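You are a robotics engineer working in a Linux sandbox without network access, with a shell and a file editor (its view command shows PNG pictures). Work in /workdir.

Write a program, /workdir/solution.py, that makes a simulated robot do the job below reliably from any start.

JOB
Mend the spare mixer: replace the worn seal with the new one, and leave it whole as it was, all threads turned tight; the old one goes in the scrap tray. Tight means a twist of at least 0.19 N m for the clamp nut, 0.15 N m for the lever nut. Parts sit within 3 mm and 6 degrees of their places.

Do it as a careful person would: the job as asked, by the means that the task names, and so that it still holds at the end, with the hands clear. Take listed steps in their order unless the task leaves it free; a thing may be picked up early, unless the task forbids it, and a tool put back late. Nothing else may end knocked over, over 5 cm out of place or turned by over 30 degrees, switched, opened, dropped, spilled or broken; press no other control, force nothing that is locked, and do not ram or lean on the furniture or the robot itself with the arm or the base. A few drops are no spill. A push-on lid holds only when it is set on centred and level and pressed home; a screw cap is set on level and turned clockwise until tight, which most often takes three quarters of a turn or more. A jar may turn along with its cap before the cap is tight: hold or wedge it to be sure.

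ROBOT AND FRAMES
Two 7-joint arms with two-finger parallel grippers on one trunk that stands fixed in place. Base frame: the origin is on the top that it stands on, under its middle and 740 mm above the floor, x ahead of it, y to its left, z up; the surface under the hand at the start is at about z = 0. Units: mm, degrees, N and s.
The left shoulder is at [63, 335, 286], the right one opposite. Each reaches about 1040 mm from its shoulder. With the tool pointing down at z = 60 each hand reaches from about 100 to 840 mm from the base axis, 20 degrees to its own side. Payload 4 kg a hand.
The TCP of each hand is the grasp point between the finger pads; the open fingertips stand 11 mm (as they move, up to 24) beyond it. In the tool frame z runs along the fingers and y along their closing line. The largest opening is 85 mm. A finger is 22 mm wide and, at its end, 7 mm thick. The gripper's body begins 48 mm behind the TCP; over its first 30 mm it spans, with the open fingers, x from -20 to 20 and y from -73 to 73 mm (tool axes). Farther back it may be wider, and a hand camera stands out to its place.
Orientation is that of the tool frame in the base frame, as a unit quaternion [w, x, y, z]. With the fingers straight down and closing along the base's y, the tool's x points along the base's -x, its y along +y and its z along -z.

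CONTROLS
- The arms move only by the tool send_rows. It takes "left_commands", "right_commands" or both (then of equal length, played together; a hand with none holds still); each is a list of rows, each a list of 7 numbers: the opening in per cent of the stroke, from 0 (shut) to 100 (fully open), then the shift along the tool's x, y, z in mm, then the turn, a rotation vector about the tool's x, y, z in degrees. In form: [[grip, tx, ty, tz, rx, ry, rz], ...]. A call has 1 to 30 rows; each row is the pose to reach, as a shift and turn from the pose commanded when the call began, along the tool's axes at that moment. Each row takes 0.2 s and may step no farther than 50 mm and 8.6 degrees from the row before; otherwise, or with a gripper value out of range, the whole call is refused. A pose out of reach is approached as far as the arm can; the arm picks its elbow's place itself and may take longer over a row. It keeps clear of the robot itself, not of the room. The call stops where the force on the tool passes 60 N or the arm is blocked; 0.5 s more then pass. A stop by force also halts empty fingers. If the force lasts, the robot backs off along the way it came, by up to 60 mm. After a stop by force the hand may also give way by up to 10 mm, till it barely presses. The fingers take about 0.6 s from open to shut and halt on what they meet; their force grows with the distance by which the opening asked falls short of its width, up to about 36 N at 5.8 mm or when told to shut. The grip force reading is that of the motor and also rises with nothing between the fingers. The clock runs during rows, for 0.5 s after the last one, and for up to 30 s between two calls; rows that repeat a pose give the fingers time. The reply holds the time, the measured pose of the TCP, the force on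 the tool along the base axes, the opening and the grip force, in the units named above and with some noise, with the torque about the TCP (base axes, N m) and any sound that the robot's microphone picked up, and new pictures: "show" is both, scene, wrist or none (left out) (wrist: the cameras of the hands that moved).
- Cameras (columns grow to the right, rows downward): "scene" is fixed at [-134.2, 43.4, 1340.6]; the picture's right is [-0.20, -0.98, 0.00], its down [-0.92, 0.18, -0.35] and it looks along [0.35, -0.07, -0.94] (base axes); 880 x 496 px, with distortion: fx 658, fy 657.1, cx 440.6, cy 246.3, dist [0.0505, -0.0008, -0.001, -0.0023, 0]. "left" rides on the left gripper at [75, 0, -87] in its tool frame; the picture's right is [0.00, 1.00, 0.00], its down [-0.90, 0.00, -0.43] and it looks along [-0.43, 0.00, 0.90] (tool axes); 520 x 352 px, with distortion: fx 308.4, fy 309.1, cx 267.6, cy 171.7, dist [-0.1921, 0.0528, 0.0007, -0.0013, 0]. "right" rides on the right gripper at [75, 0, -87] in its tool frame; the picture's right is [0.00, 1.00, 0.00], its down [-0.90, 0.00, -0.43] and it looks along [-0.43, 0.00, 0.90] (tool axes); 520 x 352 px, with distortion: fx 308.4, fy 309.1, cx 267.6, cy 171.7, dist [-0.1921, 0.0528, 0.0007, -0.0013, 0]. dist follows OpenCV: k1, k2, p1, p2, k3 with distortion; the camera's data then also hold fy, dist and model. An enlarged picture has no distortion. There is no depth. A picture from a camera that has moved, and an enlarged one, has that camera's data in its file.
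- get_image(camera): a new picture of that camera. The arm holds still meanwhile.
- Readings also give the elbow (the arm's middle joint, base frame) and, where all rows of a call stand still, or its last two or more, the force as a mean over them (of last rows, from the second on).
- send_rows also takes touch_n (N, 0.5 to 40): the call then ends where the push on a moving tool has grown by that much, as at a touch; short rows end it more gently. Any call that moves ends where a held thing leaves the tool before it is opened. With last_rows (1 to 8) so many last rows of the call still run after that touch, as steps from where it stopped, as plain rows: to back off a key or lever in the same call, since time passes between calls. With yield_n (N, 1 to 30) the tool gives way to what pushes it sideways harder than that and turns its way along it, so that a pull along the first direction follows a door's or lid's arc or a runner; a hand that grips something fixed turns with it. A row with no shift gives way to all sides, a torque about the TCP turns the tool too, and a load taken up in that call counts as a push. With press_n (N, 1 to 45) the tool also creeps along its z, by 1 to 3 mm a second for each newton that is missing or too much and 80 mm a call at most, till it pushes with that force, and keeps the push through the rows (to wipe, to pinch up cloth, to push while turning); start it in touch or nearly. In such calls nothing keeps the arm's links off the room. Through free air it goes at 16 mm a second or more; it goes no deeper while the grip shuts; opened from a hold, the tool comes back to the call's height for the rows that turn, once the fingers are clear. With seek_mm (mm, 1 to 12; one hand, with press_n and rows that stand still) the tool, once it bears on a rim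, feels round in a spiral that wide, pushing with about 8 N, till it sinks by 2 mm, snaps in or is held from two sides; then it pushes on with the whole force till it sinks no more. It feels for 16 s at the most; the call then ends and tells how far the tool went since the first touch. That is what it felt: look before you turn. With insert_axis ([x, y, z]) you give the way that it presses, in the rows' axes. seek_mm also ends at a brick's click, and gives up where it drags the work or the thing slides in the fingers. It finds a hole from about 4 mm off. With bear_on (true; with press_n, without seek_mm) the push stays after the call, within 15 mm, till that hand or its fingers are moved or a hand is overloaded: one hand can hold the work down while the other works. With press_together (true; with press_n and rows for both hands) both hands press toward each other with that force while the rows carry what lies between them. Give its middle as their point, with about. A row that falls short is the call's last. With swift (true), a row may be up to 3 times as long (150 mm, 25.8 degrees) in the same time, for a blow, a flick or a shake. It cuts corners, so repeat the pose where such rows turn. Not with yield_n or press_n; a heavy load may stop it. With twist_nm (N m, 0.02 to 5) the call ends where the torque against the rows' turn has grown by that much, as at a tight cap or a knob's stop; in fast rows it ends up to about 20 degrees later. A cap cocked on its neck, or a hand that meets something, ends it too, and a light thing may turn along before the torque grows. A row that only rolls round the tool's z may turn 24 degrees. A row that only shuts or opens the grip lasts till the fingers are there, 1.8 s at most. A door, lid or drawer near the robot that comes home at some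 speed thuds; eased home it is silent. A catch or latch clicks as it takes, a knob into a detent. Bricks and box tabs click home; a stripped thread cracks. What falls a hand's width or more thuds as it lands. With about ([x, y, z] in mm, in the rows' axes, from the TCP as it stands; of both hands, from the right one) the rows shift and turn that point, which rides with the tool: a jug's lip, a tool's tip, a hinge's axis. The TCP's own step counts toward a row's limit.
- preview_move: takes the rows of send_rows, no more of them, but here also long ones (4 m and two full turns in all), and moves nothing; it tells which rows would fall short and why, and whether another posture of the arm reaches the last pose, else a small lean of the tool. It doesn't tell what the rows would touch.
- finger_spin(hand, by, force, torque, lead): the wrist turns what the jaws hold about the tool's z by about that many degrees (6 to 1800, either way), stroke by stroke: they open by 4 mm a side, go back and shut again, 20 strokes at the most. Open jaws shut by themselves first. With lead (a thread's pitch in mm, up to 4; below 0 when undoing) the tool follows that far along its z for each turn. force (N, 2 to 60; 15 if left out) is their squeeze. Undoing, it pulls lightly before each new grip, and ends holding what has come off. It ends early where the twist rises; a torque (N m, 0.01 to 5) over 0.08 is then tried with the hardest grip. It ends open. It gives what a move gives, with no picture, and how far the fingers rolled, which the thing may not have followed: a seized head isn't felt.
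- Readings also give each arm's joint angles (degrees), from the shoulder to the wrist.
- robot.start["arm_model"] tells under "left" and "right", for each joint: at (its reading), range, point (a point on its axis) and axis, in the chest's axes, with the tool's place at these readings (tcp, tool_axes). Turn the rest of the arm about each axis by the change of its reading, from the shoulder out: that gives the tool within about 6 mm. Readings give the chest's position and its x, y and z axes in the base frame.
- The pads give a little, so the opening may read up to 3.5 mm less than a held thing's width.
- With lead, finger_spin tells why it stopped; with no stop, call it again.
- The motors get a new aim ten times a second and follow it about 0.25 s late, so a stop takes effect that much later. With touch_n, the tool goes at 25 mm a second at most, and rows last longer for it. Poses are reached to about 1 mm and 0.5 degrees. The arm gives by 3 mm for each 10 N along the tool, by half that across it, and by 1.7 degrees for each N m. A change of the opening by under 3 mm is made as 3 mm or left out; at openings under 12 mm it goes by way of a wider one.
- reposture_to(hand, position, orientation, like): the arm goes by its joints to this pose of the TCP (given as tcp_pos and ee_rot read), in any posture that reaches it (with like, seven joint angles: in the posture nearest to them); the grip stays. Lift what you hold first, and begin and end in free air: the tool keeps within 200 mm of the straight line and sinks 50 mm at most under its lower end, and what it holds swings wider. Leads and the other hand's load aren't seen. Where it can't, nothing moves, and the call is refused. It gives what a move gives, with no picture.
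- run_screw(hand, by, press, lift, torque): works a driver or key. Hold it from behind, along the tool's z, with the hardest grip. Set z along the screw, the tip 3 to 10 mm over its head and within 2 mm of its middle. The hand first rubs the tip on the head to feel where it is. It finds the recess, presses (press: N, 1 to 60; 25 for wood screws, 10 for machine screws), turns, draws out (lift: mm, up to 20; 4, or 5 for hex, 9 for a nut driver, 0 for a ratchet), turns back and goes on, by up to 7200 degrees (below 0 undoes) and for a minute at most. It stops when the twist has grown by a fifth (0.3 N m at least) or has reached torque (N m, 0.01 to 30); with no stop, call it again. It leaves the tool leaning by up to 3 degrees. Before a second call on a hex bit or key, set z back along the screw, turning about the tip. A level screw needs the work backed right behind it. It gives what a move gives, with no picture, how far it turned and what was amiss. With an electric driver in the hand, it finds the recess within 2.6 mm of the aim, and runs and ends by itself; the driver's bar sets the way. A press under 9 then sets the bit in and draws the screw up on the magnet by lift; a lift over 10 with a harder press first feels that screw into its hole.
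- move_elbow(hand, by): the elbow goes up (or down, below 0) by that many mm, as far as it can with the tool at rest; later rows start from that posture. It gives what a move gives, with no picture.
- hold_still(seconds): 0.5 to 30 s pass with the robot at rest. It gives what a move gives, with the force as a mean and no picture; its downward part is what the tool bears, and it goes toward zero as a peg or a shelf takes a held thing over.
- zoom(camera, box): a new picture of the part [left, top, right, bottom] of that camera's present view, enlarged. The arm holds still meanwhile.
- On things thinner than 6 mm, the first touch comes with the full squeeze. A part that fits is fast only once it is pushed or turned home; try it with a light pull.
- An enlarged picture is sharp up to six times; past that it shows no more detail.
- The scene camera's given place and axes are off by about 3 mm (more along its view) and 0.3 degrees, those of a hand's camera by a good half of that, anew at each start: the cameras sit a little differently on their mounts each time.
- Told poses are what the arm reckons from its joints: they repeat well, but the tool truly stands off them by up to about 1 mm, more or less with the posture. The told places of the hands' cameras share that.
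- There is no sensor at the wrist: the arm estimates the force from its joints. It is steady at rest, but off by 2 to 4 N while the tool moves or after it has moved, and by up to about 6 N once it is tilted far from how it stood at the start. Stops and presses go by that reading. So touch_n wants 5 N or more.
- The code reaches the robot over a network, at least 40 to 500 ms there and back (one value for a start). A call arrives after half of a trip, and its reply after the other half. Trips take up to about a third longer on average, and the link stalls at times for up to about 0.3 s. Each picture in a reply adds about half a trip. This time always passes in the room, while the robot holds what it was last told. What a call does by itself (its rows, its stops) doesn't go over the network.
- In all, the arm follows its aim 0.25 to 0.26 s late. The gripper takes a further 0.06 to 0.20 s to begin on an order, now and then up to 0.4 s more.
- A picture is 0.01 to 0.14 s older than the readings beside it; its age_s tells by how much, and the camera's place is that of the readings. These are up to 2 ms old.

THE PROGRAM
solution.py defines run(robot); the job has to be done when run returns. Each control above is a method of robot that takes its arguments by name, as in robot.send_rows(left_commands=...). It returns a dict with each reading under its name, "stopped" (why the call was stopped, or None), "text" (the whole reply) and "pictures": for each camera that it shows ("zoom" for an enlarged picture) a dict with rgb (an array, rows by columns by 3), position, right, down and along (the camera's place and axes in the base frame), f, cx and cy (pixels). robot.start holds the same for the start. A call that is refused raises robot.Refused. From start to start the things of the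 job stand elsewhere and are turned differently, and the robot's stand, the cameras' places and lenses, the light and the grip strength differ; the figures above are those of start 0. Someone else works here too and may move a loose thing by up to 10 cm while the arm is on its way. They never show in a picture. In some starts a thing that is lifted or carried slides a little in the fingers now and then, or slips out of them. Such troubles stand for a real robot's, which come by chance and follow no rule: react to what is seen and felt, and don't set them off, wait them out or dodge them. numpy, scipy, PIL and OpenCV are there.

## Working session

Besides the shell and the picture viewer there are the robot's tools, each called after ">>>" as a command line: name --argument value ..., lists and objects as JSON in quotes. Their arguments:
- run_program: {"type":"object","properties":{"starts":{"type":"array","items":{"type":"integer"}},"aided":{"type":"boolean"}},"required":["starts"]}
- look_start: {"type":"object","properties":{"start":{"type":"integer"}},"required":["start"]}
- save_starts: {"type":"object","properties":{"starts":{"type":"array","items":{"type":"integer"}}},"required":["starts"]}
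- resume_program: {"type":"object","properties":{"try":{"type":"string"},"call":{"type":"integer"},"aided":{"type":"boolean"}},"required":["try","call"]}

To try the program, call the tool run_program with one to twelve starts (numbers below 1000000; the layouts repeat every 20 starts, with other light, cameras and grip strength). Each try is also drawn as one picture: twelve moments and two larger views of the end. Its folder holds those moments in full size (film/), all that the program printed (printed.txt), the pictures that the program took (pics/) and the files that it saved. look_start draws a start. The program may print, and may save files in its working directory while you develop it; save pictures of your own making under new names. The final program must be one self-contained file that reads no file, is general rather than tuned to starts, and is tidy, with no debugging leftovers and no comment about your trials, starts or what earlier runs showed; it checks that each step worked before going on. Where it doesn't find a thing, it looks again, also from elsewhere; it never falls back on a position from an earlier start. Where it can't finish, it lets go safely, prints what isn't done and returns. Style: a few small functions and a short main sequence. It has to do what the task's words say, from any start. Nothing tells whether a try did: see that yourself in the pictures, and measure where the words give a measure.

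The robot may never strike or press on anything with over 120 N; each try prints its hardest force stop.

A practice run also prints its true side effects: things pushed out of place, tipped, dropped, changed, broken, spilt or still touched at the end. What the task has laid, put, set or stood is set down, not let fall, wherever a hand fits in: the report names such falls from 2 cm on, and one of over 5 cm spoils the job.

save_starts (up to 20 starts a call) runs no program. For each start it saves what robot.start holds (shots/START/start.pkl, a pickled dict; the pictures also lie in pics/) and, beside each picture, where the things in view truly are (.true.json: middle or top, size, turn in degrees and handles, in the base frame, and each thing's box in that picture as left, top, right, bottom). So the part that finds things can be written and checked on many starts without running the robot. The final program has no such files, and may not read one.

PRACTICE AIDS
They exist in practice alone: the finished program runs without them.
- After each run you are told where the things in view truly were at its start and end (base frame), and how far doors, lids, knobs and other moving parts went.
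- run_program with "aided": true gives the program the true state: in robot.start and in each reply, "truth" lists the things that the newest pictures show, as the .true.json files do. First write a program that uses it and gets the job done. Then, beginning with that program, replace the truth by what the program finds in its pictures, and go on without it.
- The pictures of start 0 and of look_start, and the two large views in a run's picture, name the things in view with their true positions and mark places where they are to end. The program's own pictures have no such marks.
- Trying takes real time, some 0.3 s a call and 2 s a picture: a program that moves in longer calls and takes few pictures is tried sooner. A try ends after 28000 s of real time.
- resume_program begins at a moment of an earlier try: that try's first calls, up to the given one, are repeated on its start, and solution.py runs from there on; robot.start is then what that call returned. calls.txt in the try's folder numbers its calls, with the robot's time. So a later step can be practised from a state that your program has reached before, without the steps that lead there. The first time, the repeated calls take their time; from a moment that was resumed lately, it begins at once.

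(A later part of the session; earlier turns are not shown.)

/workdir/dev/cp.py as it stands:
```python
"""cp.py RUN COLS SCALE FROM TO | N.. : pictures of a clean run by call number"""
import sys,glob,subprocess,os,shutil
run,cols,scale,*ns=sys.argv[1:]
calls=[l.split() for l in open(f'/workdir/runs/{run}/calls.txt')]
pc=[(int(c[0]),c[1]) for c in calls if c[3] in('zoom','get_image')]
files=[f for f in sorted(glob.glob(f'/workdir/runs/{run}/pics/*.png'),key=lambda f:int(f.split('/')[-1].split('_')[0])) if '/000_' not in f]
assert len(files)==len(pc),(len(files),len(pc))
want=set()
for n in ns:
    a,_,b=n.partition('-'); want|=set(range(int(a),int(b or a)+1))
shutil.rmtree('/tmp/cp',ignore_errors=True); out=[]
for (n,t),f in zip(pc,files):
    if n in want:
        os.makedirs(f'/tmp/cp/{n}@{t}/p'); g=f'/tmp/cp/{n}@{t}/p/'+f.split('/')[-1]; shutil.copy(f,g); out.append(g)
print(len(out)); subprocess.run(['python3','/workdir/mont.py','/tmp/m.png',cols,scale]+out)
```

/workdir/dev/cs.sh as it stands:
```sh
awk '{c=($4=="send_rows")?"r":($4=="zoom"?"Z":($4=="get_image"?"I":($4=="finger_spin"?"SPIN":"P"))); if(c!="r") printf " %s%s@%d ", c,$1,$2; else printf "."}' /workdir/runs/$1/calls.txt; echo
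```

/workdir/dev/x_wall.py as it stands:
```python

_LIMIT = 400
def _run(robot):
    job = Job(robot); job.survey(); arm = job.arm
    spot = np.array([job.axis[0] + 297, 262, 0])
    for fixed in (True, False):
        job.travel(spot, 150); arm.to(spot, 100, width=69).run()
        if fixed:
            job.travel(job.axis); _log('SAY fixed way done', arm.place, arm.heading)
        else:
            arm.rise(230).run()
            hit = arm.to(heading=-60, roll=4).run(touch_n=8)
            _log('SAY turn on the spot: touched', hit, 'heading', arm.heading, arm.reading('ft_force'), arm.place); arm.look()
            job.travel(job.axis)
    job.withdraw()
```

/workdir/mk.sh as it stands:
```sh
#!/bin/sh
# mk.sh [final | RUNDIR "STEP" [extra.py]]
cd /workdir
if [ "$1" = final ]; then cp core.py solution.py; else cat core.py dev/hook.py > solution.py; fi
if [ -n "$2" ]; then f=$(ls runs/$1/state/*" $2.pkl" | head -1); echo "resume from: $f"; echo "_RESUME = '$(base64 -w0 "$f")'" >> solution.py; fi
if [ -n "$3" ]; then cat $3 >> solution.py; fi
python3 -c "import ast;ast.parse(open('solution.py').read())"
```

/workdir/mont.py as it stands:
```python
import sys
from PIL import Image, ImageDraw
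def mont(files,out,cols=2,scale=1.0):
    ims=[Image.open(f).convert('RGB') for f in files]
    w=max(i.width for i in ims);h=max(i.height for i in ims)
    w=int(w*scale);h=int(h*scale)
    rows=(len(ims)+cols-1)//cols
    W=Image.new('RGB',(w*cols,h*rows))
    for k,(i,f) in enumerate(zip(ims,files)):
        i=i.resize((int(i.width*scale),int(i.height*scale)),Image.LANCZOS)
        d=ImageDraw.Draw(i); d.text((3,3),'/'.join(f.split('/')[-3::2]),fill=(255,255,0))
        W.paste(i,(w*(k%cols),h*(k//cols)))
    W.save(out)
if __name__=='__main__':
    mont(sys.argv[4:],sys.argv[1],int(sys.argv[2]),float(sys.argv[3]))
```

>>> run_program --starts '[8]' --aided true

```text
start 8: the program ran to its end; ended at 62 s after 30 calls; force stops 0; side effects: none; picture: runs/053_start8/film.png
truly, at the start (base frame, mm): new seal middle [166.0, 47.0, 22.0], turned -108.0 degrees; mixer lever middle [196.0, -120.0, 162.0], turned -90.0 degrees; chrome cover middle [229.0, -120.0, 111.0], turned -90.0 degrees; lever nut middle [229.0, -120.0, 174.0], turned -90.0 degrees; scrap tray top [297.0, 126.0, 4.0], turned -97.0 degrees; spare mixer leaflet middle [493.0, -100.0, 133.0], turned -88.0 degrees; yellow plum jar middle [239.0, -380.0, 35.0], turned -90.0 degrees; glass lid middle [259.0, -290.0, 7.0], turned -90.0 degrees; scrap tray middle [297.0, 126.0, 13.0], turned -97.0 degrees; glass lid middle [169.0, -295.0, 7.0], turned -90.0 degrees; cherry jar middle [149.0, -385.0, 35.0], turned -90.0 degrees; glass lid middle [329.0, -380.0, 7.0], turned -90.0 degrees
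truly, at the end (base frame, mm): new seal middle [166.0, 47.0, 22.0], turned -108.0 degrees; mixer lever middle [196.0, -120.0, 162.0], turned -90.0 degrees; chrome cover middle [229.0, -120.0, 111.0], turned -90.0 degrees; lever nut middle [229.0, -120.0, 174.0], turned -90.0 degrees; scrap tray top [297.0, 126.0, 4.0], turned -97.0 degrees; glass lid middle [259.0, -290.0, 7.0], turned -90.0 degrees; seal stand middle [166.0, 47.0, 9.0], turned 72.0 degrees; glass lid middle [169.0, -295.0, 7.0], turned -90.0 degrees; spare mixer leaflet middle [493.0, -100.0, 133.0], turned -88.0 degrees; yellow plum jar middle [239.0, -380.0, 35.0], turned -90.0 degrees; cherry jar middle [149.0, -385.0, 35.0], turned -90.0 degrees; scrap tray middle [297.0, 126.0, 13.0], turned -97.0 degrees; glass lid middle [329.0, -380.0, 7.0], turned -90.0 degrees; preserving leaflet middle [496.0, -640.0, 133.0], turned -90.0 degrees; preserving rack middle [239.0, -640.0, 15.0], turned -90.0 degrees; yellow plum jar middle [234.0, -470.0, 35.0], turned -90.0 degrees
FAILED <run_path>.Trouble: the left arm did not get there: it fell short
```

```bash
cd /workdir; ./mk.sh final; tail -22 runs/053_start8/log.txt | cut -c1-260
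```

```text
  CAL left [ 228.3 -121.2] [-0.5  1.  -3.9]
[26] t=57.2 inspect l  p=[228.2, -121.1, 221.7] F=[-1.2, 1.5, -2.9] Mz=0.09 w=85.2 gf=0.2 j=[62, 27, -10, 86, 5, 65, -3] 
   >> 1.95 times; it has an f, cx and cy of its own
  FIND 27 inspect lever [0.55, 0.51, 0.5] [ 228.7 -122.1  148.8  179.6    0.     0. ] err=[-0.8 -2.1  1.8] -0.4 tilt=0.0 0.4s
[28] t=61.7 travel l  p=[227.9, -121.5, 221.2] F=[-2.6, 0.2, -0.3] Mz=0.03 w=85.2 gf=0.1 j=[110, 45, 78, 88, -44, 82, -175] 
   >> left hand out of reach, approached as far as the arm can: row 10 (row 10: the arm would meet the robot's body; short by 0.0 mm and 5.0 degrees)
FAILED Traceback (most recent call last):
  File "solution.py", line 1429, in run
    try: _run(r)
         ~~~~^^^
  File "solution.py", line 1440, in _run
    job.travel(spot, 150); arm.to(spot, 100, width=69).run()
    ~~~~~~~~~~^^^^^^^^^^^
  File "solution.py", line 706, in travel
    arm.to(arm.detour(xy), max(z, arm.place[2]), halfway, width).to(xy, z, heading).run()
    ~~~~~~~~~~~~~~~~~~~~~~~~~~~~~~~~~~~~~~~~~~~~~~~~~~~~~~~~~~~~~~~~~~~~~~~~~~~~~~~~~~~^^
  File "solution.py", line 542, in run
    raise Trouble(f"the {self.side} arm did not get there: {stopped or 'it fell short'}")
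<run_path>.Trouble: the left arm did not get there: it fell short

SAY FAILED <run_path>.Trouble: the left arm did not get there: it fell short
END 61.7 {'lever nut': array([ 229. , -120. ,  166.5,  180. ,    0. ]), 'lever': array([ 229.5, -120. ,  147. ,  180. ,    0. ]), 'cover': array([ 229., -120.,   76.,  180.,    0.]), 'clamp nut': None, 'thrust ring': None, 'cartridge': None, 'new seal': array(
```

```bash
cd /workdir; sed -i 's/job.travel(spot, 150);/job.travel(spot); job.travel(spot, 150);/' dev/x_wall.py; ./mk.sh "" "" dev/x_wall.py
```

```text
(no output)
```

>>> run_program --starts '[8]' --aided true

```text
start 8: the program ran to its end; ended at 102 s after 41 calls; force stops 0; side effects: none; picture: runs/054_start8/film.png
truly, at the start (base frame, mm): new seal middle [166.0, 47.0, 22.0], turned -108.0 degrees; mixer lever middle [196.0, -120.0, 162.0], turned -90.0 degrees; chrome cover middle [229.0, -120.0, 111.0], turned -90.0 degrees; lever nut middle [229.0, -120.0, 174.0], turned -90.0 degrees; scrap tray top [297.0, 126.0, 4.0], turned -97.0 degrees; spare mixer leaflet middle [493.0, -100.0, 133.0], turned -88.0 degrees; yellow plum jar middle [239.0, -380.0, 35.0], turned -90.0 degrees; glass lid middle [259.0, -290.0, 7.0], turned -90.0 degrees; scrap tray middle [297.0, 126.0, 13.0], turned -97.0 degrees; glass lid middle [169.0, -295.0, 7.0], turned -90.0 degrees; cherry jar middle [149.0, -385.0, 35.0], turned -90.0 degrees; glass lid middle [329.0, -380.0, 7.0], turned -90.0 degrees
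truly, at the end (base frame, mm): new seal middle [166.0, 47.0, 22.0], turned -108.0 degrees; mixer lever middle [196.0, -120.0, 162.0], turned -90.0 degrees; chrome cover middle [229.0, -120.0, 111.0], turned -90.0 degrees; lever nut middle [229.0, -120.0, 174.0], turned -90.0 degrees; scrap tray top [297.0, 126.0, 4.0], turned -97.0 degrees; spare mixer leaflet middle [493.0, -100.0, 133.0], turned -88.0 degrees; preserving leaflet middle [496.0, -640.0, 133.0], turned -90.0 degrees; glass lid middle [259.0, -290.0, 7.0], turned -90.0 degrees; glass lid middle [169.0, -295.0, 7.0], turned -90.0 degrees; seal stand middle [166.0, 47.0, 9.0], turned 72.0 degrees; preserving rack middle [239.0, -640.0, 15.0], turned -90.0 degrees; yellow plum jar middle [234.0, -470.0, 35.0], turned -90.0 degrees; yellow plum jar middle [239.0, -380.0, 35.0], turned -90.0 degrees; cherry jar middle [149.0, -385.0, 35.0], turned -90.0 degrees; glass lid middle [324.0, -475.0, 7.0], turned -90.0 degrees; scrap tray middle [297.0, 126.0, 13.0], turned -97.0 degrees
```

```bash
cd /workdir; ./mk.sh final; tail -22 runs/054_start8/log.txt | cut -c1-260
```

```text
   >> 2.92 times; it has an f, cx and cy of its own
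  FIND 25 calibrate lever nut [0.91, 0.91, 0.79] [ 229.6 -121.9  170.1    0.     0.     0. ] err=[ 0.6 -1.9  3.6] 0.0 tilt=0.0 0.3s
  CAL left [ 228.5 -121.4] [-0.5  1.1 -3.9]
[26] t=56.9 inspect l  p=[229.2, -121.1, 222.6] F=[-1.8, 1.4, -1.4] Mz=0.05 w=85.2 gf=0.1 j=[62, 28, -10, 85, 5, 66, -3] 
   >> 1.96 times; it has an f, cx and cy of its own
  FIND 27 inspect lever [0.57, 0.54, 0.51] [ 228.5 -121.7  148.2  179.4    0.     0. ] err=[-1.  -1.7  1.2] -0.6 tilt=0.0 0.5s
[28] t=61.8 travel l  p=[447.6, 261.1, 216.8] F=[-3.4, 1.0, 0.0] Mz=0.11 w=85.2 gf=0.1 j=[19, 17, 12, 104, -4, 59, 5] 
[29] t=64.9 travel l  p=[448.0, 261.6, 217.1] F=[-0.4, 1.4, 0.3] Mz=0.01 w=85.2 gf=0.1 j=[61, 55, 103, 105, -52, 91, -101] 
[30] t=67.2 ? l  p=[525.4, 263.3, 100.4] F=[-1.5, 0.4, 0.2] Mz=0.05 w=69.2 gf=0.0 j=[51, 66, 88, 100, -67, 84, -102] 
[31] t=70.4 travel l  p=[449.1, 263.8, 216.2] F=[-1.7, -0.1, 1.5] Mz=0.2 w=69.2 gf=0.0 j=[61, 54, 102, 105, -52, 91, -101] 
[32] t=76.6 travel l  p=[228.4, -121.3, 216.4] F=[-1.1, 0.9, 0.1] Mz=0.04 w=85.2 gf=0.0 j=[39, 38, -52, 85, 31, 72, -25] 
SAY fixed way done [ 228.4 -121.3  216.4] -70.15175284642709
[33] t=80.7 travel l  p=[447.3, 261.7, 217.1] F=[-2.0, 0.1, -1.3] Mz=0.08 w=85.2 gf=0.1 j=[-21, 22, -43, 102, 17, 61, -16] 
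[34] t=83.8 travel l  p=[448.3, 261.5, 216.7] F=[-1.6, 0.3, -1.5] Mz=0.01 w=85.2 gf=0.0 j=[60, 33, 78, 105, -34, 70, -122] 
[35] t=85.1 ? l  p=[526.1, 263.0, 99.3] F=[-2.6, -0.2, 0.0] Mz=0.07 w=69.2 gf=0.1 j=[44, 49, 62, 99, -48, 63, -115] 
[36] t=87.8 ? l  p=[524.8, 262.6, 229.7] F=[-2.3, 0.4, -2.4] Mz=-0.12 w=69.2 gf=0.0 j=[48, 39, 70, 89, -37, 78, -123] 
[37] t=93.7 ? l {'touch_n': 8} p=[524.3, 265.4, 229.7] F=[-0.8, -0.7, 1.0] Mz=0.02 w=69.2 gf=0.0 j=[36, 29, 45, 90, -22, 69, -38] STOP stopped in row 27 (left hand): the force on the tool changed by as much as was asked; the 
SAY turn on the spot: touched True heading 51.590395032188255 [-0.8, -0.7, 1.0] [524.3 265.4 229.7]
[39] t=95.1 travel l  p=[448.2, 264.9, 228.8] F=[-0.3, -1.1, 1.3] Mz=-0.02 w=69.2 gf=0.1 j=[45, 19, 47, 103, -16, 63, -43] 
[40] t=100.2 travel l  p=[228.1, -122.1, 217.1] F=[-1.8, 0.7, -0.2] Mz=0.17 w=85.2 gf=0.1 j=[42, 35, -46, 85, 26, 70, -22] 
[41] t=102.1 withdraw l  p=[229.3, -122.1, 321.0] F=[-1.0, 1.0, -0.4] Mz=0.02 w=85.2 gf=0.1 j=[42, 31, -49, 72, 23, 86, -18] 
END 102.1 {'lever nut': array([ 229. , -120. ,  166.5,  180. ,    0. ]), 'lever': array([ 229.5, -120. ,  147. ,  180. ,    0. ]), 'cover': array([ 229., -120.,   76.,  180.,    0.]), 'clamp nut': None, 'thrust ring': None, 'cartridge': None, 'new seal': array
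```

```bash
cd /workdir; cp core.py dev/core_055.py; cmp core.py solution.py && md5sum solution.py; awk 'length>120' solution.py | wc -l
```

```text
c5825bc10edc5ab2696a28032d196ab5  solution.py
0
```

>>> run_program --starts '[410,411,412,413,414,415,416,417,418,419]'

```text
start 410: the program ran to its end; ended at 873 s after 413 calls; force stops 0; side effects: none; picture: runs/055_start410/film.png
truly, at the start (base frame, mm): new seal middle [253.0, -171.0, 22.0], turned -67.0 degrees; mixer lever middle [346.0, -220.0, 162.0], turned -90.0 degrees; chrome cover middle [379.0, -220.0, 111.0], turned -90.0 degrees; lever nut middle [379.0, -220.0, 174.0], turned -90.0 degrees; scrap tray top [449.0, -43.0, 4.0], turned -102.0 degrees; yellow plum jar middle [389.0, -480.0, 35.0], turned -90.0 degrees; cherry jar middle [299.0, -485.0, 35.0], turned -90.0 degrees; yellow plum jar middle [384.0, -570.0, 35.0], turned -90.0 degrees; cherry jar middle [294.0, -575.0, 35.0], turned -90.0 degrees; glass lid middle [409.0, -390.0, 7.0], turned -90.0 degrees; glass lid middle [479.0, -480.0, 7.0], turned -90.0 degrees; glass lid middle [319.0, -395.0, 7.0], turned -90.0 degrees; glass lid middle [474.0, -575.0, 7.0], turned -90.0 degrees; scrap tray middle [449.0, -43.0, 13.0], turned -102.0 degrees; spare mixer leaflet middle [641.0, -236.0, 133.0], turned -93.0 degrees
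truly, at the end (base frame, mm): mixer lever middle [346.0, -219.0, 162.0], turned -91.0 degrees; chrome cover middle [379.0, -220.0, 111.0], turned -90.0 degrees; lever nut middle [379.0, -219.0, 174.0], turned 118.0 degrees; worn seal middle [450.0, -44.0, 8.0], turned -43.0 degrees; scrap tray top [449.0, -43.0, 4.0], turned -102.0 degrees; seal stand middle [253.0, -170.0, 9.0], turned 113.0 degrees; spare mixer leaflet middle [641.0, -236.0, 133.0], turned -93.0 degrees; cherry jar middle [294.0, -575.0, 35.0], turned -90.0 degrees; glass lid middle [409.0, -390.0, 7.0], turned -90.0 degrees; yellow plum jar middle [384.0, -570.0, 35.0], turned -90.0 degrees; glass lid middle [319.0, -395.0, 7.0], turned -90.0 degrees; scrap tray middle [449.0, -43.0, 13.0], turned -102.0 degrees; cherry jar middle [299.0, -485.0, 35.0], turned -90.0 degrees; yellow plum jar middle [389.0, -480.0, 35.0], turned -90.0 degrees; preserving rack middle [389.0, -740.0, 15.0], turned -90.0 degrees; glass lid middle [474.0, -575.0, 7.0], turned -90.0 degrees

start 411: the program ran to its end; ended at 847 s after 400 calls; force stops 0; side effects: none; picture: runs/055_start411/film.png
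truly, at the start (base frame, mm): new seal middle [122.0, -59.0, 22.0], turned -87.0 degrees; mixer lever middle [246.0, -120.0, 162.0], turned -90.0 degrees; chrome cover middle [279.0, -120.0, 111.0], turned -90.0 degrees; lever nut middle [279.0, -120.0, 174.0], turned -90.0 degrees; scrap tray top [331.0, 75.0, 4.0], turned -88.0 degrees; yellow plum jar middle [289.0, -380.0, 35.0], turned -90.0 degrees; glass lid middle [309.0, -290.0, 7.0], turned -90.0 degrees; spare mixer leaflet middle [533.0, -148.0, 133.0], turned -89.0 degrees; glass lid middle [379.0, -380.0, 7.0], turned -90.0 degrees; cherry jar middle [199.0, -385.0, 35.0], turned -90.0 degrees; yellow plum jar middle [284.0, -470.0, 35.0], turned -90.0 degrees; glass lid middle [219.0, -295.0, 7.0], turned -90.0 degrees; glass lid middle [374.0, -475.0, 7.0], turned -90.0 degrees; cherry jar middle [194.0, -475.0, 35.0], turned -90.0 degrees
truly, at the end (base frame, mm): mixer lever middle [247.0, -120.0, 162.0], turned -90.0 degrees; chrome cover middle [279.0, -120.0, 111.0], turned -90.0 degrees; lever nut middle [279.0, -119.0, 174.0], turned 102.0 degrees; worn seal middle [335.0, 74.0, 8.0], turned -25.0 degrees; scrap tray top [331.0, 75.0, 4.0], turned -88.0 degrees; spare mixer leaflet middle [533.0, -148.0, 133.0], turned -89.0 degrees; glass lid middle [309.0, -290.0, 7.0], turned -90.0 degrees; seal stand middle [123.0, -59.0, 9.0], turned 93.0 degrees; glass lid middle [219.0, -295.0, 7.0], turned -90.0 degrees; scrap tray middle [331.0, 75.0, 13.0], turned -88.0 degrees; preserving rack middle [289.0, -640.0, 15.0], turned -90.0 degrees; yellow plum jar middle [284.0, -470.0, 35.0], turned -90.0 degrees; preserving leaflet middle [546.0, -640.0, 133.0], turned -90.0 degrees; yellow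 plum jar middle [289.0, -380.0, 35.0], turned -90.0 degrees; cherry jar middle [194.0, -475.0, 35.0], turned -90.0 degrees; cherry jar middle [199.0, -385.0, 35.0], turned -90.0 degrees

start 412: the program ran to its end; ended at 898 s after 400 calls; force stops 0; side effects: none; picture: runs/055_start412/film.png
truly, at the start (base frame, mm): new seal middle [217.0, -35.0, 22.0], turned -81.0 degrees; mixer lever middle [346.0, -120.0, 162.0], turned -90.0 degrees; chrome cover middle [379.0, -120.0, 111.0], turned -90.0 degrees; lever nut middle [379.0, -120.0, 174.0], turned -90.0 degrees; scrap tray top [448.0, 119.0, 4.0], turned -68.0 degrees; scrap tray middle [448.0, 119.0, 13.0], turned -68.0 degrees; spare mixer leaflet middle [641.0, -81.0, 133.0], turned -93.0 degrees; yellow plum jar middle [389.0, -380.0, 35.0], turned -90.0 degrees; glass lid middle [409.0, -290.0, 7.0], turned -90.0 degrees; cherry jar middle [299.0, -385.0, 35.0], turned -90.0 degrees; glass lid middle [319.0, -295.0, 7.0], turned -90.0 degrees; yellow plum jar middle [384.0, -470.0, 35.0], turned -90.0 degrees; glass lid middle [479.0, -380.0, 7.0], turned -90.0 degrees; cherry jar middle [294.0, -475.0, 35.0], turned -90.0 degrees; seal stand middle [217.0, -35.0, 9.0], turned 99.0 degrees; glass lid middle [474.0, -475.0, 7.0], turned -90.0 degrees
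truly, at the end (base frame, mm): mixer cartridge middle [379.0, -120.0, 135.0], turned -91.0 degrees; mixer lever middle [346.0, -120.0, 162.0], turned -91.0 degrees; chrome cover middle [379.0, -120.0, 111.0], turned -90.0 degrees; lever nut middle [379.0, -120.0, 174.0], turned 116.0 degrees; worn seal middle [451.0, 118.0, 8.0], turned -11.0 degrees; scrap tray top [448.0, 118.0, 4.0], turned -68.0 degrees; spare mixer leaflet middle [641.0, -81.0, 133.0], turned -93.0 degrees; glass lid middle [409.0, -290.0, 7.0], turned -90.0 degrees; glass lid middle [319.0, -295.0, 7.0], turned -90.0 degrees; seal stand middle [216.0, -35.0, 9.0], turned 99.0 degrees; cherry jar middle [294.0, -475.0, 35.0], turned -90.0 degrees; preserving rack middle [389.0, -640.0, 15.0], turned -90.0 degrees; yellow plum jar middle [384.0, -470.0, 35.0], turned -90.0 degrees; yellow plum jar middle [389.0, -380.0, 35.0], turned -90.0 degrees; cherry jar middle [299.0, -385.0, 35.0], turned -90.0 degrees; scrap tray middle [448.0, 118.0, 13.0], turned -68.0 degrees

start 413: the program ran to its end; ended at 1005 s after 408 calls; force stops 0; side effects: none; picture: runs/055_start413/film.png
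truly, at the start (base frame, mm): new seal middle [235.0, 108.0, 22.0], turned -110.0 degrees; mixer lever middle [246.0, -70.0, 162.0], turned -90.0 degrees; chrome cover middle [279.0, -70.0, 111.0], turned -90.0 degrees; lever nut middle [279.0, -70.0, 174.0], turned -90.0 degrees; scrap tray top [363.0, 102.0, 4.0], turned -84.0 degrees; spare mixer leaflet middle [543.0, -45.0, 133.0], turned -89.0 degrees; scrap tray middle [363.0, 102.0, 13.0], turned -84.0 degrees; seal stand middle [235.0, 108.0, 9.0], turned 70.0 degrees
truly, at the end (base frame, mm): mixer lever middle [246.0, -69.0, 162.0], turned -91.0 degrees; chrome cover middle [279.0, -70.0, 111.0], turned -90.0 degrees; lever nut middle [279.0, -69.0, 174.0], turned 114.0 degrees; worn seal middle [367.0, 102.0, 8.0], turned -22.0 degrees; scrap tray top [363.0, 102.0, 4.0], turned -84.0 degrees; spare mixer leaflet middle [543.0, -45.0, 133.0], turned -89.0 degrees; glass lid middle [309.0, -240.0, 7.0], turned -90.0 degrees; glass lid middle [219.0, -245.0, 7.0], turned -90.0 degrees; seal stand middle [235.0, 108.0, 9.0], turned 70.0 degrees; scrap tray middle [363.0, 102.0, 13.0], turned -84.0 degrees; preserving rack middle [289.0, -590.0, 15.0], turned -90.0 degrees; preserving leaflet middle [546.0, -590.0, 133.0], turned -90.0 degrees; yellow plum jar middle [289.0, -330.0, 35.0], turned -90.0 degrees; cherry jar middle [199.0, -335.0, 35.0], turned -90.0 degrees; yellow plum jar middle [284.0, -420.0, 35.0], turned -90.0 degrees; cherry jar middle [194.0, -425.0, 35.0], turned -90.0 degrees

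start 414: the program ran to its end; ended at 878 s after 405 calls; force stops 0; side effects: none; picture: runs/055_start414/film.png
truly, at the start (base frame, mm): new seal middle [303.0, 46.0, 22.0], turned -127.0 degrees; mixer lever middle [346.0, -70.0, 162.0], turned -90.0 degrees; chrome cover middle [379.0, -70.0, 111.0], turned -90.0 degrees; lever nut middle [379.0, -70.0, 174.0], turned -90.0 degrees; scrap tray top [461.0, 96.0, 4.0], turned -97.0 degrees; seal stand middle [303.0, 46.0, 9.0], turned 53.0 degrees; scrap tray middle [461.0, 96.0, 13.0], turned -97.0 degrees; glass lid middle [319.0, -245.0, 7.0], turned -90.0 degrees; glass lid middle [409.0, -240.0, 7.0], turned -90.0 degrees; yellow plum jar middle [389.0, -330.0, 35.0], turned -90.0 degrees; cherry jar middle [299.0, -335.0, 35.0], turned -90.0 degrees; spare mixer leaflet middle [646.0, -127.0, 133.0], turned -91.0 degrees; glass lid middle [479.0, -330.0, 7.0], turned -90.0 degrees; yellow plum jar middle [384.0, -420.0, 35.0], turned -90.0 degrees
truly, at the end (base frame, mm): mixer lever middle [346.0, -69.0, 162.0], turned -91.0 degrees; chrome cover middle [379.0, -70.0, 111.0], turned -90.0 degrees; lever nut middle [378.0, -70.0, 174.0], turned 123.0 degrees; worn seal middle [462.0, 96.0, 8.0], turned -42.0 degrees; scrap tray top [461.0, 96.0, 4.0], turned -97.0 degrees; seal stand middle [303.0, 46.0, 9.0], turned 53.0 degrees; glass lid middle [409.0, -240.0, 7.0], turned -90.0 degrees; spare mixer leaflet middle [646.0, -127.0, 133.0], turned -91.0 degrees; glass lid middle [319.0, -245.0, 7.0], turned -90.0 degrees; scrap tray middle [461.0, 96.0, 13.0], turned -97.0 degrees; preserving rack middle [389.0, -590.0, 15.0], turned -90.0 degrees; yellow plum jar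 middle [389.0, -330.0, 35.0], turned -90.0 degrees; cherry jar middle [294.0, -425.0, 35.0], turned -90.0 degrees; cherry jar middle [299.0, -335.0, 35.0], turned -90.0 degrees; yellow plum jar middle [384.0, -420.0, 35.0], turned -90.0 degrees; glass lid middle [479.0, -330.0, 7.0], turned -90.0 degrees
thrust ring: the thrust ring is no longer there

start 415: the program ran to its end; ended at 1421 s after 568 calls; force stops 0; side effects: none; picture: runs/055_start415/film.png
truly, at the start (base frame, mm): new seal middle [280.0, 62.0, 22.0], turned -126.0 degrees; mixer lever middle [346.0, -120.0, 162.0], turned -90.0 degrees; chrome cover middle [379.0, -120.0, 111.0], turned -90.0 degrees; lever nut middle [379.0, -120.0, 174.0], turned -90.0 degrees; scrap tray top [441.0, 117.0, 4.0], turned -108.0 degrees; glass lid middle [319.0, -295.0, 7.0], turned -90.0 degrees; cherry jar middle [299.0, -385.0, 35.0], turned -90.0 degrees; yellow plum jar middle [389.0, -380.0, 35.0], turned -90.0 degrees; glass lid middle [409.0, -290.0, 7.0], turned -90.0 degrees; scrap tray middle [441.0, 117.0, 13.0], turned -108.0 degrees; seal stand middle [280.0, 62.0, 9.0], turned 54.0 degrees
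truly, at the end (base frame, mm): mixer cartridge middle [379.0, -119.0, 135.0], turned -91.0 degrees; mixer lever middle [346.0, -119.0, 162.0], turned -91.0 degrees; chrome cover middle [379.0, -120.0, 111.0], turned 94.0 degrees; lever nut middle [379.0, -119.0, 174.0], turned 60.0 degrees; worn seal middle [431.0, 118.0, 8.0], turned -49.0 degrees; scrap tray top [434.0, 115.0, 4.0], turned -109.0 degrees; spare mixer leaflet middle [639.0, -133.0, 133.0], turned -89.0 degrees; glass lid middle [409.0, -290.0, 7.0], turned -90.0 degrees; glass lid middle [319.0, -295.0, 7.0], turned -90.0 degrees; cherry jar middle [294.0, -475.0, 35.0], turned -90.0 degrees; seal stand middle [279.0, 62.0, 9.0], turned 54.0 degrees; preserving rack middle [389.0, -640.0, 15.0], turned -90.0 degrees; yellow plum jar middle [384.0, -470.0, 35.0], turned -90.0 degrees; yellow plum jar middle [389.0, -380.0, 35.0], turned -90.0 degrees; scrap tray middle [434.0, 115.0, 13.0], turned -109.0 degrees; cherry jar middle [299.0, -385.0, 35.0], turned -90.0 degrees
thrust ring: it slipped out of the fingers
thrust ring: the thrust ring is no longer there
thrust ring: it slipped out of the fingers
clamp nut: it slipped out of the fingers

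start 416: the program ran to its end; ended at 943 s after 408 calls; force stops 0; side effects: none; picture: runs/055_start416/film.png
truly, at the start (base frame, mm): new seal middle [243.0, 73.0, 22.0], turned -56.0 degrees; mixer lever middle [346.0, -20.0, 162.0], turned -90.0 degrees; chrome cover middle [379.0, -20.0, 111.0], turned -90.0 degrees; lever nut middle [379.0, -20.0, 174.0], turned -90.0 degrees; scrap tray top [438.0, 214.0, 4.0], turned -73.0 degrees; scrap tray middle [438.0, 214.0, 13.0], turned -73.0 degrees; glass lid middle [409.0, -190.0, 7.0], turned -90.0 degrees; glass lid middle [319.0, -195.0, 7.0], turned -90.0 degrees; yellow plum jar middle [389.0, -280.0, 35.0], turned -90.0 degrees; cherry jar middle [299.0, -285.0, 35.0], turned -90.0 degrees; spare mixer leaflet middle [637.0, -20.0, 133.0], turned -92.0 degrees; seal stand middle [243.0, 73.0, 9.0], turned 124.0 degrees; glass lid middle [479.0, -280.0, 7.0], turned -90.0 degrees
truly, at the end (base frame, mm): mixer cartridge middle [379.0, -20.0, 135.0], turned -90.0 degrees; mixer lever middle [346.0, -20.0, 162.0], turned -91.0 degrees; chrome cover middle [379.0, -20.0, 111.0], turned -90.0 degrees; lever nut middle [379.0, -20.0, 174.0], turned 117.0 degrees; worn seal middle [443.0, 215.0, 8.0], turned -30.0 degrees; scrap tray top [439.0, 214.0, 4.0], turned -73.0 degrees; spare mixer leaflet middle [637.0, -20.0, 133.0], turned -92.0 degrees; glass lid middle [409.0, -190.0, 7.0], turned -90.0 degrees; seal stand middle [243.0, 73.0, 9.0], turned 124.0 degrees; glass lid middle [319.0, -195.0, 7.0], turned -90.0 degrees; yellow plum jar middle [389.0, -280.0, 35.0], turned -90.0 degrees; preserving rack middle [389.0, -540.0, 15.0], turned -90.0 degrees; scrap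 tray middle [439.0, 214.0, 13.0], turned -73.0 degrees; cherry jar middle [299.0, -285.0, 35.0], turned -90.0 degrees; glass lid middle [479.0, -280.0, 7.0], turned -90.0 degrees; cherry jar middle [294.0, -375.0, 35.0], turned -90.0 degrees

start 417: the program ran to its end; ended at 1545 s after 598 calls; force stops 0; side effects: none; picture: runs/055_start417/film.png
truly, at the start (base frame, mm): new seal middle [117.0, 22.0, 22.0], turned -115.0 degrees; mixer lever middle [246.0, -20.0, 162.0], turned -90.0 degrees; chrome cover middle [279.0, -20.0, 111.0], turned -90.0 degrees; lever nut middle [279.0, -20.0, 174.0], turned -90.0 degrees; scrap tray top [349.0, 108.0, 4.0], turned -122.0 degrees; spare mixer leaflet middle [546.0, -20.0, 133.0], turned -90.0 degrees; glass lid middle [309.0, -190.0, 7.0], turned -90.0 degrees; glass lid middle [379.0, -280.0, 7.0], turned -90.0 degrees; yellow plum jar middle [289.0, -280.0, 35.0], turned -90.0 degrees; glass lid middle [219.0, -195.0, 7.0], turned -90.0 degrees; yellow plum jar middle [284.0, -370.0, 35.0], turned -90.0 degrees; glass lid middle [374.0, -375.0, 7.0], turned -90.0 degrees; cherry jar middle [199.0, -285.0, 35.0], turned -90.0 degrees; scrap tray middle [349.0, 108.0, 13.0], turned -122.0 degrees
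truly, at the end (base frame, mm): mixer lever middle [246.0, -20.0, 162.0], turned -90.0 degrees; chrome cover middle [279.0, -20.0, 111.0], turned -94.0 degrees; lever nut middle [279.0, -20.0, 174.0], turned 121.0 degrees; worn seal middle [350.0, 109.0, 8.0], turned -63.0 degrees; scrap tray top [349.0, 108.0, 4.0], turned -122.0 degrees; scrap tray middle [349.0, 108.0, 13.0], turned -122.0 degrees; spare mixer leaflet middle [546.0, -20.0, 133.0], turned -90.0 degrees; glass lid middle [309.0, -190.0, 7.0], turned -90.0 degrees; seal stand middle [116.0, 21.0, 9.0], turned 65.0 degrees; glass lid middle [219.0, -195.0, 7.0], turned -90.0 degrees; preserving rack middle [289.0, -540.0, 15.0], turned -90.0 degrees; yellow plum jar middle [289.0, -280.0, 35.0], turned -90.0 degrees; preserving leaflet middle [546.0, -540.0, 133.0], turned -90.0 degrees; cherry jar middle [199.0, -285.0, 35.0], turned -90.0 degrees; glass lid middle [379.0, -280.0, 7.0], turned -90.0 degrees; yellow plum jar middle [284.0, -370.0, 35.0], turned -90.0 degrees
new seal: it slipped out of the fingers
new seal: the fingers do not get down round the new seal
new seal: the fingers do not get down round the new seal
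new seal: the fingers do not get down round the new seal
clamp nut: it slipped out of the fingers

start 418: the program ran to its end; ended at 964 s after 409 calls; force stops 0; side effects: none; picture: runs/055_start418/film.png
truly, at the start (base frame, mm): new seal middle [126.0, 17.0, 22.0], turned -116.0 degrees; mixer lever middle [246.0, -70.0, 162.0], turned -90.0 degrees; chrome cover middle [279.0, -70.0, 111.0], turned -90.0 degrees; lever nut middle [279.0, -70.0, 174.0], turned -90.0 degrees; scrap tray top [356.0, 73.0, 4.0], turned -106.0 degrees; yellow plum jar middle [289.0, -330.0, 35.0], turned -90.0 degrees; glass lid middle [309.0, -240.0, 7.0], turned -90.0 degrees; glass lid middle [219.0, -245.0, 7.0], turned -90.0 degrees; cherry jar middle [199.0, -335.0, 35.0], turned -90.0 degrees; spare mixer leaflet middle [547.0, -61.0, 133.0], turned -89.0 degrees; glass lid middle [379.0, -330.0, 7.0], turned -90.0 degrees; yellow plum jar middle [284.0, -420.0, 35.0], turned -90.0 degrees; scrap tray middle [356.0, 73.0, 13.0], turned -106.0 degrees; cherry jar middle [194.0, -425.0, 35.0], turned -90.0 degrees
truly, at the end (base frame, mm): mixer lever middle [245.0, -70.0, 162.0], turned -90.0 degrees; chrome cover middle [279.0, -70.0, 111.0], turned -91.0 degrees; lever nut middle [278.0, -70.0, 174.0], turned 118.0 degrees; worn seal middle [357.0, 72.0, 8.0], turned -43.0 degrees; scrap tray top [356.0, 73.0, 4.0], turned -106.0 degrees; scrap tray middle [356.0, 73.0, 13.0], turned -106.0 degrees; spare mixer leaflet middle [547.0, -61.0, 133.0], turned -89.0 degrees; glass lid middle [309.0, -240.0, 7.0], turned -90.0 degrees; seal stand middle [125.0, 17.0, 9.0], turned 64.0 degrees; glass lid middle [219.0, -245.0, 7.0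], turned -90.0 degrees; preserving rack middle [289.0, -590.0, 15.0], turned -90.0 degrees; preserving leaflet middle [546.0, -590.0, 133.0], turned -90.0 degrees; yellow plum jar middle [289.0, -330.0, 35.0], turned -90.0 degrees; cherry jar middle [199.0, -335.0, 35.0], turned -90.0 degrees; yellow plum jar middle [284.0, -420.0, 35.0], turned -90.0 degrees; cherry jar middle [194.0, -425.0, 35.0], turned -90.0 degrees

start 419: the program ran to its end; ended at 3361 s after 868 calls; force stops 0; side effects: none; picture: runs/055_start419/film.png
truly, at the start (base frame, mm): new seal middle [195.0, -104.0, 22.0], turned -84.0 degrees; mixer lever middle [346.0, -220.0, 162.0], turned -90.0 degrees; chrome cover middle [379.0, -220.0, 111.0], turned -90.0 degrees; lever nut middle [379.0, -220.0, 174.0], turned -90.0 degrees; scrap tray top [473.0, -33.0, 4.0], turned -89.0 degrees; glass lid middle [319.0, -395.0, 7.0], turned -90.0 degrees; cherry jar middle [299.0, -485.0, 35.0], turned -90.0 degrees; yellow plum jar middle [389.0, -480.0, 35.0], turned -90.0 degrees; glass lid middle [409.0, -390.0, 7.0], turned -90.0 degrees; yellow plum jar middle [384.0, -570.0, 35.0], turned -90.0 degrees; cherry jar middle [294.0, -575.0, 35.0], turned -90.0 degrees; glass lid middle [479.0, -480.0, 7.0], turned -90.0 degrees; spare mixer leaflet middle [637.0, -172.0, 133.0], turned -90.0 degrees
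truly, at the end (base frame, mm): new seal middle [379.0, -220.0, 90.0], turned -90.0 degrees; mixer cartridge middle [428.0, -344.0, 17.0], turned -65.0 degrees; thrust ring middle [330.0, -345.0, 4.0], turned -143.0 degrees; mixer lever middle [283.0, -31.0, 15.0], turned -151.0 degrees; clamp nut middle [359.0, -11.0, 32.0], turned 40.0 degrees; chrome cover middle [278.0, -141.0, 35.0], turned -110.0 degrees; worn seal middle [476.0, -34.0, 8.0], turned -28.0 degrees; scrap tray top [473.0, -33.0, 4.0], turned -89.0 degrees; seal stand middle [196.0, -104.0, 9.0], turned 96.0 degrees; cherry jar middle [294.0, -575.0, 35.0], turned -90.0 degrees; yellow plum jar middle [384.0, -570.0, 35.0], turned -90.0 degrees; cherry jar middle [299.0, -485.0, 35.0], turned -90.0 degrees; yellow plum jar middle [389.0, -480.0, 35.0], turned -90.0 degrees; preserving rack middle [389.0, -740.0, 15.0], turned -90.0 degrees; scrap tray middle [473.0, -33.0, 13.0], turned -89.0 degrees; glass lid middle [474.0, -575.0, 7.0], turned -90.0 degrees
thrust ring: the thrust ring does not go on
thrust ring: the thrust ring was not seen in the fingers
thrust ring: the thrust ring is not seen on the mixer
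thrust ring: the fingers did not get the thrust ring
thrust ring: the fingers did not get the thrust ring
thrust ring: the thrust ring is not seen on the mixer
thrust ring: the thrust ring is no longer there
thrust ring: the fingers did not get the thrust ring
Given up: the thrust ring could not be handled.
Not done: put_on thrust ring, put_on clamp nut, put_on cover, put_on lever, put_on lever nut, centre lever
```

```bash
cd /workdir; cmp solution.py runs/055_start419/solution.py && echo same; sh dev/cs.sh 055_start419 | cut -c1-3300
```

```text
same
 P1@7  P2@15 . I4@17  Z5@19  Z6@20  Z7@23  P8@27 . I10@30  Z11@33  P12@39 . I14@41  P15@44 . I17@46  P18@49 . I20@51 .. Z23@63 . Z25@67 . Z27@71 . Z29@75 .. Z32@79 ........................... Z60@197 ....... Z68@216 ....... Z76@234 ....... Z84@252 ....... Z92@270 ....... Z100@287 ..................... Z122@363 ....... Z130@381 ....... Z138@398 ....... Z146@416 ....... Z154@435 ....... Z162@453 ...... I169@465 .. Z172@470 ...... I179@486 . I181@489  Z182@490 . I184@495  Z185@497 .. Z188@502 ..... Z194@513 . Z196@517 ... Z200@523 .... Z205@534 . I207@538  Z208@541 .. Z211@545 ..... Z217@560 . Z219@563 ...... Z226@576 . I228@580  Z229@581 .. Z232@585 ..... Z238@597 . Z240@599 ... Z244@607 . Z246@626 ... Z250@631 . Z252@650 ... Z256@655 . Z258@674 ..... Z264@686 ...... Z271@701 . Z273@705 . Z275@708 . I277@742  Z278@743 .. Z281@747 ..... Z287@760 . Z289@762 ..... Z295@776 . Z297@778 . Z299@782 .. Z302@788 . Z304@792 . Z306@796 . Z308@810 . Z310@813 . Z312@817 . P314@856 . I316@857 . Z318@862 . Z320@866 . Z322@869 . Z324@895 . Z326@899 . Z328@903 . Z330@936 . Z332@939 . Z334@943 . P336@971 . I338@974 . Z340@981 . Z342@985 . Z344@989 . Z346@1012 . Z348@1016 . Z350@1019 . Z352@1051 . Z354@1055 . Z356@1058 . P358@1096 . I360@1097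 . Z362@1102 . Z364@1106 . Z366@1109 . Z368@1132 . Z370@1136 . Z372@1140 . P374@1167 . I376@1170 . Z378@1176 . Z380@1179 . Z382@1183 . I384@1202  Z385@1204  Z386@1205  Z387@1206  Z388@1207  Z389@1208  Z390@1209 . I392@1212  Z393@1213  Z394@1214  Z395@1215  Z396@1217 ... Z400@1225 ....... Z408@1241 . Z410@1244 . Z412@1248 . P414@1280 . I416@1282 . Z418@1287 . Z420@1290 . Z422@1294 . Z424@1317 . Z426@1321 . Z428@1325 . Z430@1355 . Z432@1359 . Z434@1362 . P436@1390 . I438@1393 . Z440@1400 . Z442@1404 . Z444@1408 . Z446@1431 . Z448@1434 . Z450@1438 . Z452@1473 . Z454@1476 . Z456@1481 . I458@1492  Z459@1494  Z460@1495  Z461@1497  Z462@1500  Z463@1501  Z464@1502 . I466@1505  Z467@1507 ... Z471@1514 ....... Z479@1539 . Z481@1543 . Z483@1547 . Z485@1561 . Z487@1564 . Z489@1569 . P491@1607 . I493@1609 . Z495@1614 . Z497@1618 . Z499@1621 . Z501@1647 . Z503@1651 . Z505@1655 . Z507@1687 . Z509@1690 . Z511@1694 . P513@1722 . I515@1725 . Z517@1732 . Z519@1736 . Z521@1739 . Z523@1762 . Z525@1766 . Z527@1770 . Z529@1806 . Z531@1809 . Z533@1813 . P535@1850 . I537@1852 . Z539@1857 . Z541@1860 . Z543@1864 . I545@1886  Z546@1887  Z547@1888 .. Z550@1893 ..... Z556@1905 . Z558@1907 ..... Z564@1920 . Z566@1922 . Z568@1926 .. Z571@1932 . Z573@1936 . Z575@1940 . Z577@1953 . Z579@1957 . Z581@1961 . P583@2000 . I585@2001 . Z587@2006 . Z589@2010 . Z591@2014 . Z593@2044 . Z595@2048 . Z597@2051 . Z599@2077 . Z601@2081 . Z603@2085 . P605@2122 . I607@2125  P608@2131  P609@2135 .. Z612@2140 . P614@2150  P615@2155 . Z617@2160 . Z619@2164 . Z621@2167 . Z623@2197 . Z625@2200 . Z627@2204 . P629@2242 . I631@2244 . Z633@2249 . Z635@2252 . Z637@2256 . P639@2285 . I641@2287  P642@2290 . I644@2292  P645@2295  P646@2299 .. Z649@2304 .. Z652@2311 .. Z655@2319 . P657@2329  P658@2334 . Z660@2340 . Z662@2343 . Z664@2348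 . Z666@2372 . Z668@2376 . Z670@2380 . Z672@2415 . Z674@2419 . Z676@2423 . Z678@2451 . Z680@2454 . Z682@2458 . Z684@2492 . Z686@2496 . Z688@2499 . Z690@2535 . Z692@2538 . Z694@2542 . Z696@2571 . Z698@2575 . Z700@2578 . I702@2612  Z703@2614  Z704@2614  Z70
```

```bash
cd /workdir; python3 dev/cp.py 055_start419 4 0.7 207-299; cp /tmp/m.png /tmp/m419.png; python3 - <<'E'
import glob
from PIL import Image, ImageDraw
import numpy as np
out=[]
for s in range(410,420):
    f=sorted(glob.glob(f'/workdir/runs/055_start{s}/pics/*.png'),key=lambda f:int(f.split('/')[-1].split('_')[0]))[-1]
    im=Image.open(f).convert('RGB').resize((364,246)); ImageDraw.Draw(im).text((3,3),str(s),fill='yellow'); out.append(np.array(im))
while len(out)%4: out.append(np.zeros_like(out[0]))
Image.fromarray(np.vstack([np.hstack(out[i:i+4]) for i in range(0,len(out),4)])).save('/tmp/ends.png')
E
sh dev/cs.sh 055_start415 | cut -c1-2400; sh dev/cs.sh 055_start417 | cut -c1-2600
```

```text
29
 P1@8  P2@16 . I4@17  Z5@19  Z6@21  P7@24 . I9@27  P10@32 . I12@34  P13@36 . I15@38  P16@41 . I18@42 .. Z21@51 . Z23@54 . Z25@58 . Z27@61 .. Z30@64 ........................... Z58@166 ....... Z66@181 ....... Z74@196 ....... Z82@211 ....... Z90@225 ....... Z98@240 ..................... Z120@305 ....... Z128@321 ....... Z136@336 ....... Z144@352 ....... Z152@367 ....... Z160@383 ...... I167@393 .. Z170@395 ...... I177@408 . I179@410  Z180@411 . I182@414  Z183@415 .. Z186@419 ..... Z192@428 . Z194@430 ...... Z201@440 . I203@443  Z204@445 .. Z207@448 ..... Z213@461 . Z215@463 ... Z219@468 .... Z224@483 . I226@487  Z227@488 .. Z230@492 ........ Z239@508 . Z241@510 . Z243@513 . P245@550 . I247@551 . Z249@555 . Z251@558 . Z253@561 . Z255@595 . Z257@598 . Z259@601 . Z261@624 . Z263@627 . Z265@630 . P267@662 . I269@665 .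 Z271@671 . Z273@674 . Z275@677 . P277@713 . I279@715 . Z281@719 . Z283@722 . Z285@725 . Z287@751 . Z289@754 . Z291@757 . Z293@791 . Z295@794 . Z297@797 . P299@833 . I301@835  P302@838 . I304@839 . Z306@846 . Z308@849 . Z310@852 . I312@862  Z313@863 ... Z317@870 .. Z320@876 . Z322@879 . Z324@882 . I326@892  Z327@893  Z328@894 ... Z332@900 ......... Z342@920 . Z344@923 . Z346@926 . I348@944  Z349@945 .. Z352@950 ...... Z359@967 ...... I366@980  Z367@982 ... Z371@989 ..... Z377@1001 . Z379@1002 ...... Z386@1015 . I388@1018  Z389@1020 .. Z392@1023 ........ Z401@1039 . Z403@1042 . Z405@1045 . I407@1062  Z408@1063 .. Z411@1066 ..... Z417@1079 . Z419@1080 .............................. SPIN450@1165 . Z452@1167 . I454@1171  Z455@1173 .. Z458@1176 ..... Z464@1188 . Z466@1190 ......... Z476@1210 . I478@1212  Z479@1214 .. Z482@1217 ..... Z488@1228 . Z490@1230 ...... Z497@1241 . I499@1244  Z500@1245 .. Z503@1250 ..... Z509@1261 . Z511@1262 ... Z515@1267 ........................................ SPIN556@1404 . Z558@1406 . Z560@1408 ...... Z567@1418 .
 P1@8  P2@15 . I4@17  Z5@19  Z6@21  P7@25 . I9@28  P10@34 . I12@35  P13@38 . I15@40  P16@43 . I18@44 .. Z21@52 . Z23@55 . Z25@58 . Z27@61 .. Z30@65 ........................... Z58@166 ....... Z66@183 ....... Z74@198 ....... Z82@216 ....... Z90@234 ....... Z98@252 ..................... Z120@317 ....... Z128@335 ....... Z136@351 ....... Z144@370 ....... Z152@387 ....... Z160@405 ...... I167@415 .. Z170@419 ...... I177@432 . I179@434  Z180@435 . I182@439  Z183@441 ... Z187@450 ........ Z196@465 . Z198@468 . Z200@472 . Z202@476 . Z204@479 . Z206@482 . I208@498  Z209@500 ...... Z216@514 . Z218@517 . Z220@520 . I222@535  Z223@537 ...... Z230@552 . Z232@555 . Z234@558 . I236@573  Z237@575 ....... Z245@591 . Z247@594 . Z249@597 . P251@605 . I253@606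 . Z255@612 . Z257@615 . Z259@618 . I261@635  Z262@636 ... Z266@643 ..... Z272@653 . Z274@656 ...... Z281@666 . I283@673  Z284@675 .. Z287@680 ..... Z293@694 . Z295@697 ...... Z302@708 . I304@715  Z305@716 .. Z308@721 ..... Z314@733 . Z316@735 ...... Z323@748 . I325@753  Z326@755 .. Z329@758 ........ Z338@776 . Z340@779 . Z342@782 . P344@818 . I346@820 . Z348@824 . Z350@828 . Z352@831 . P354@868 . I356@871  P357@877 . I359@878 . Z361@882 . Z363@885 . Z365@889 . Z367@923 . Z369@927 . Z371@930 . P373@967 . I375@970 . Z377@972 . Z379@976 . Z381@979 . I383@1004  Z384@1005 .. Z387@1011 ........... Z399@1039 . Z401@1042 . Z403@1045 . I405@1067  Z406@1069 .. Z409@1074 ................. Z427@1122 . Z429@1125 . Z431@1129 . I433@1147  Z434@1148 .. Z437@1153 ...... Z444@1170 . Z446@1172 ... Z450@1181 ............................ SPIN479@1264 . Z481@1267 . I483@1273  Z484@1275 .. Z487@1278 ..... Z493@1293 . Z495@1295 ......... Z505@1316 . I507@1321  Z508@1322 .. Z511@1327 ..... Z517@1340 . Z519@1342 ...... Z526@1354 . I528@1358  Z529@1359 .. Z532@1363 ..... Z538@1375 . Z540@1377 ... Z544@1383 ......................................... SPIN586@1526 . Z588@1529 . Z590@1531 ...... Z597@1542 .
```

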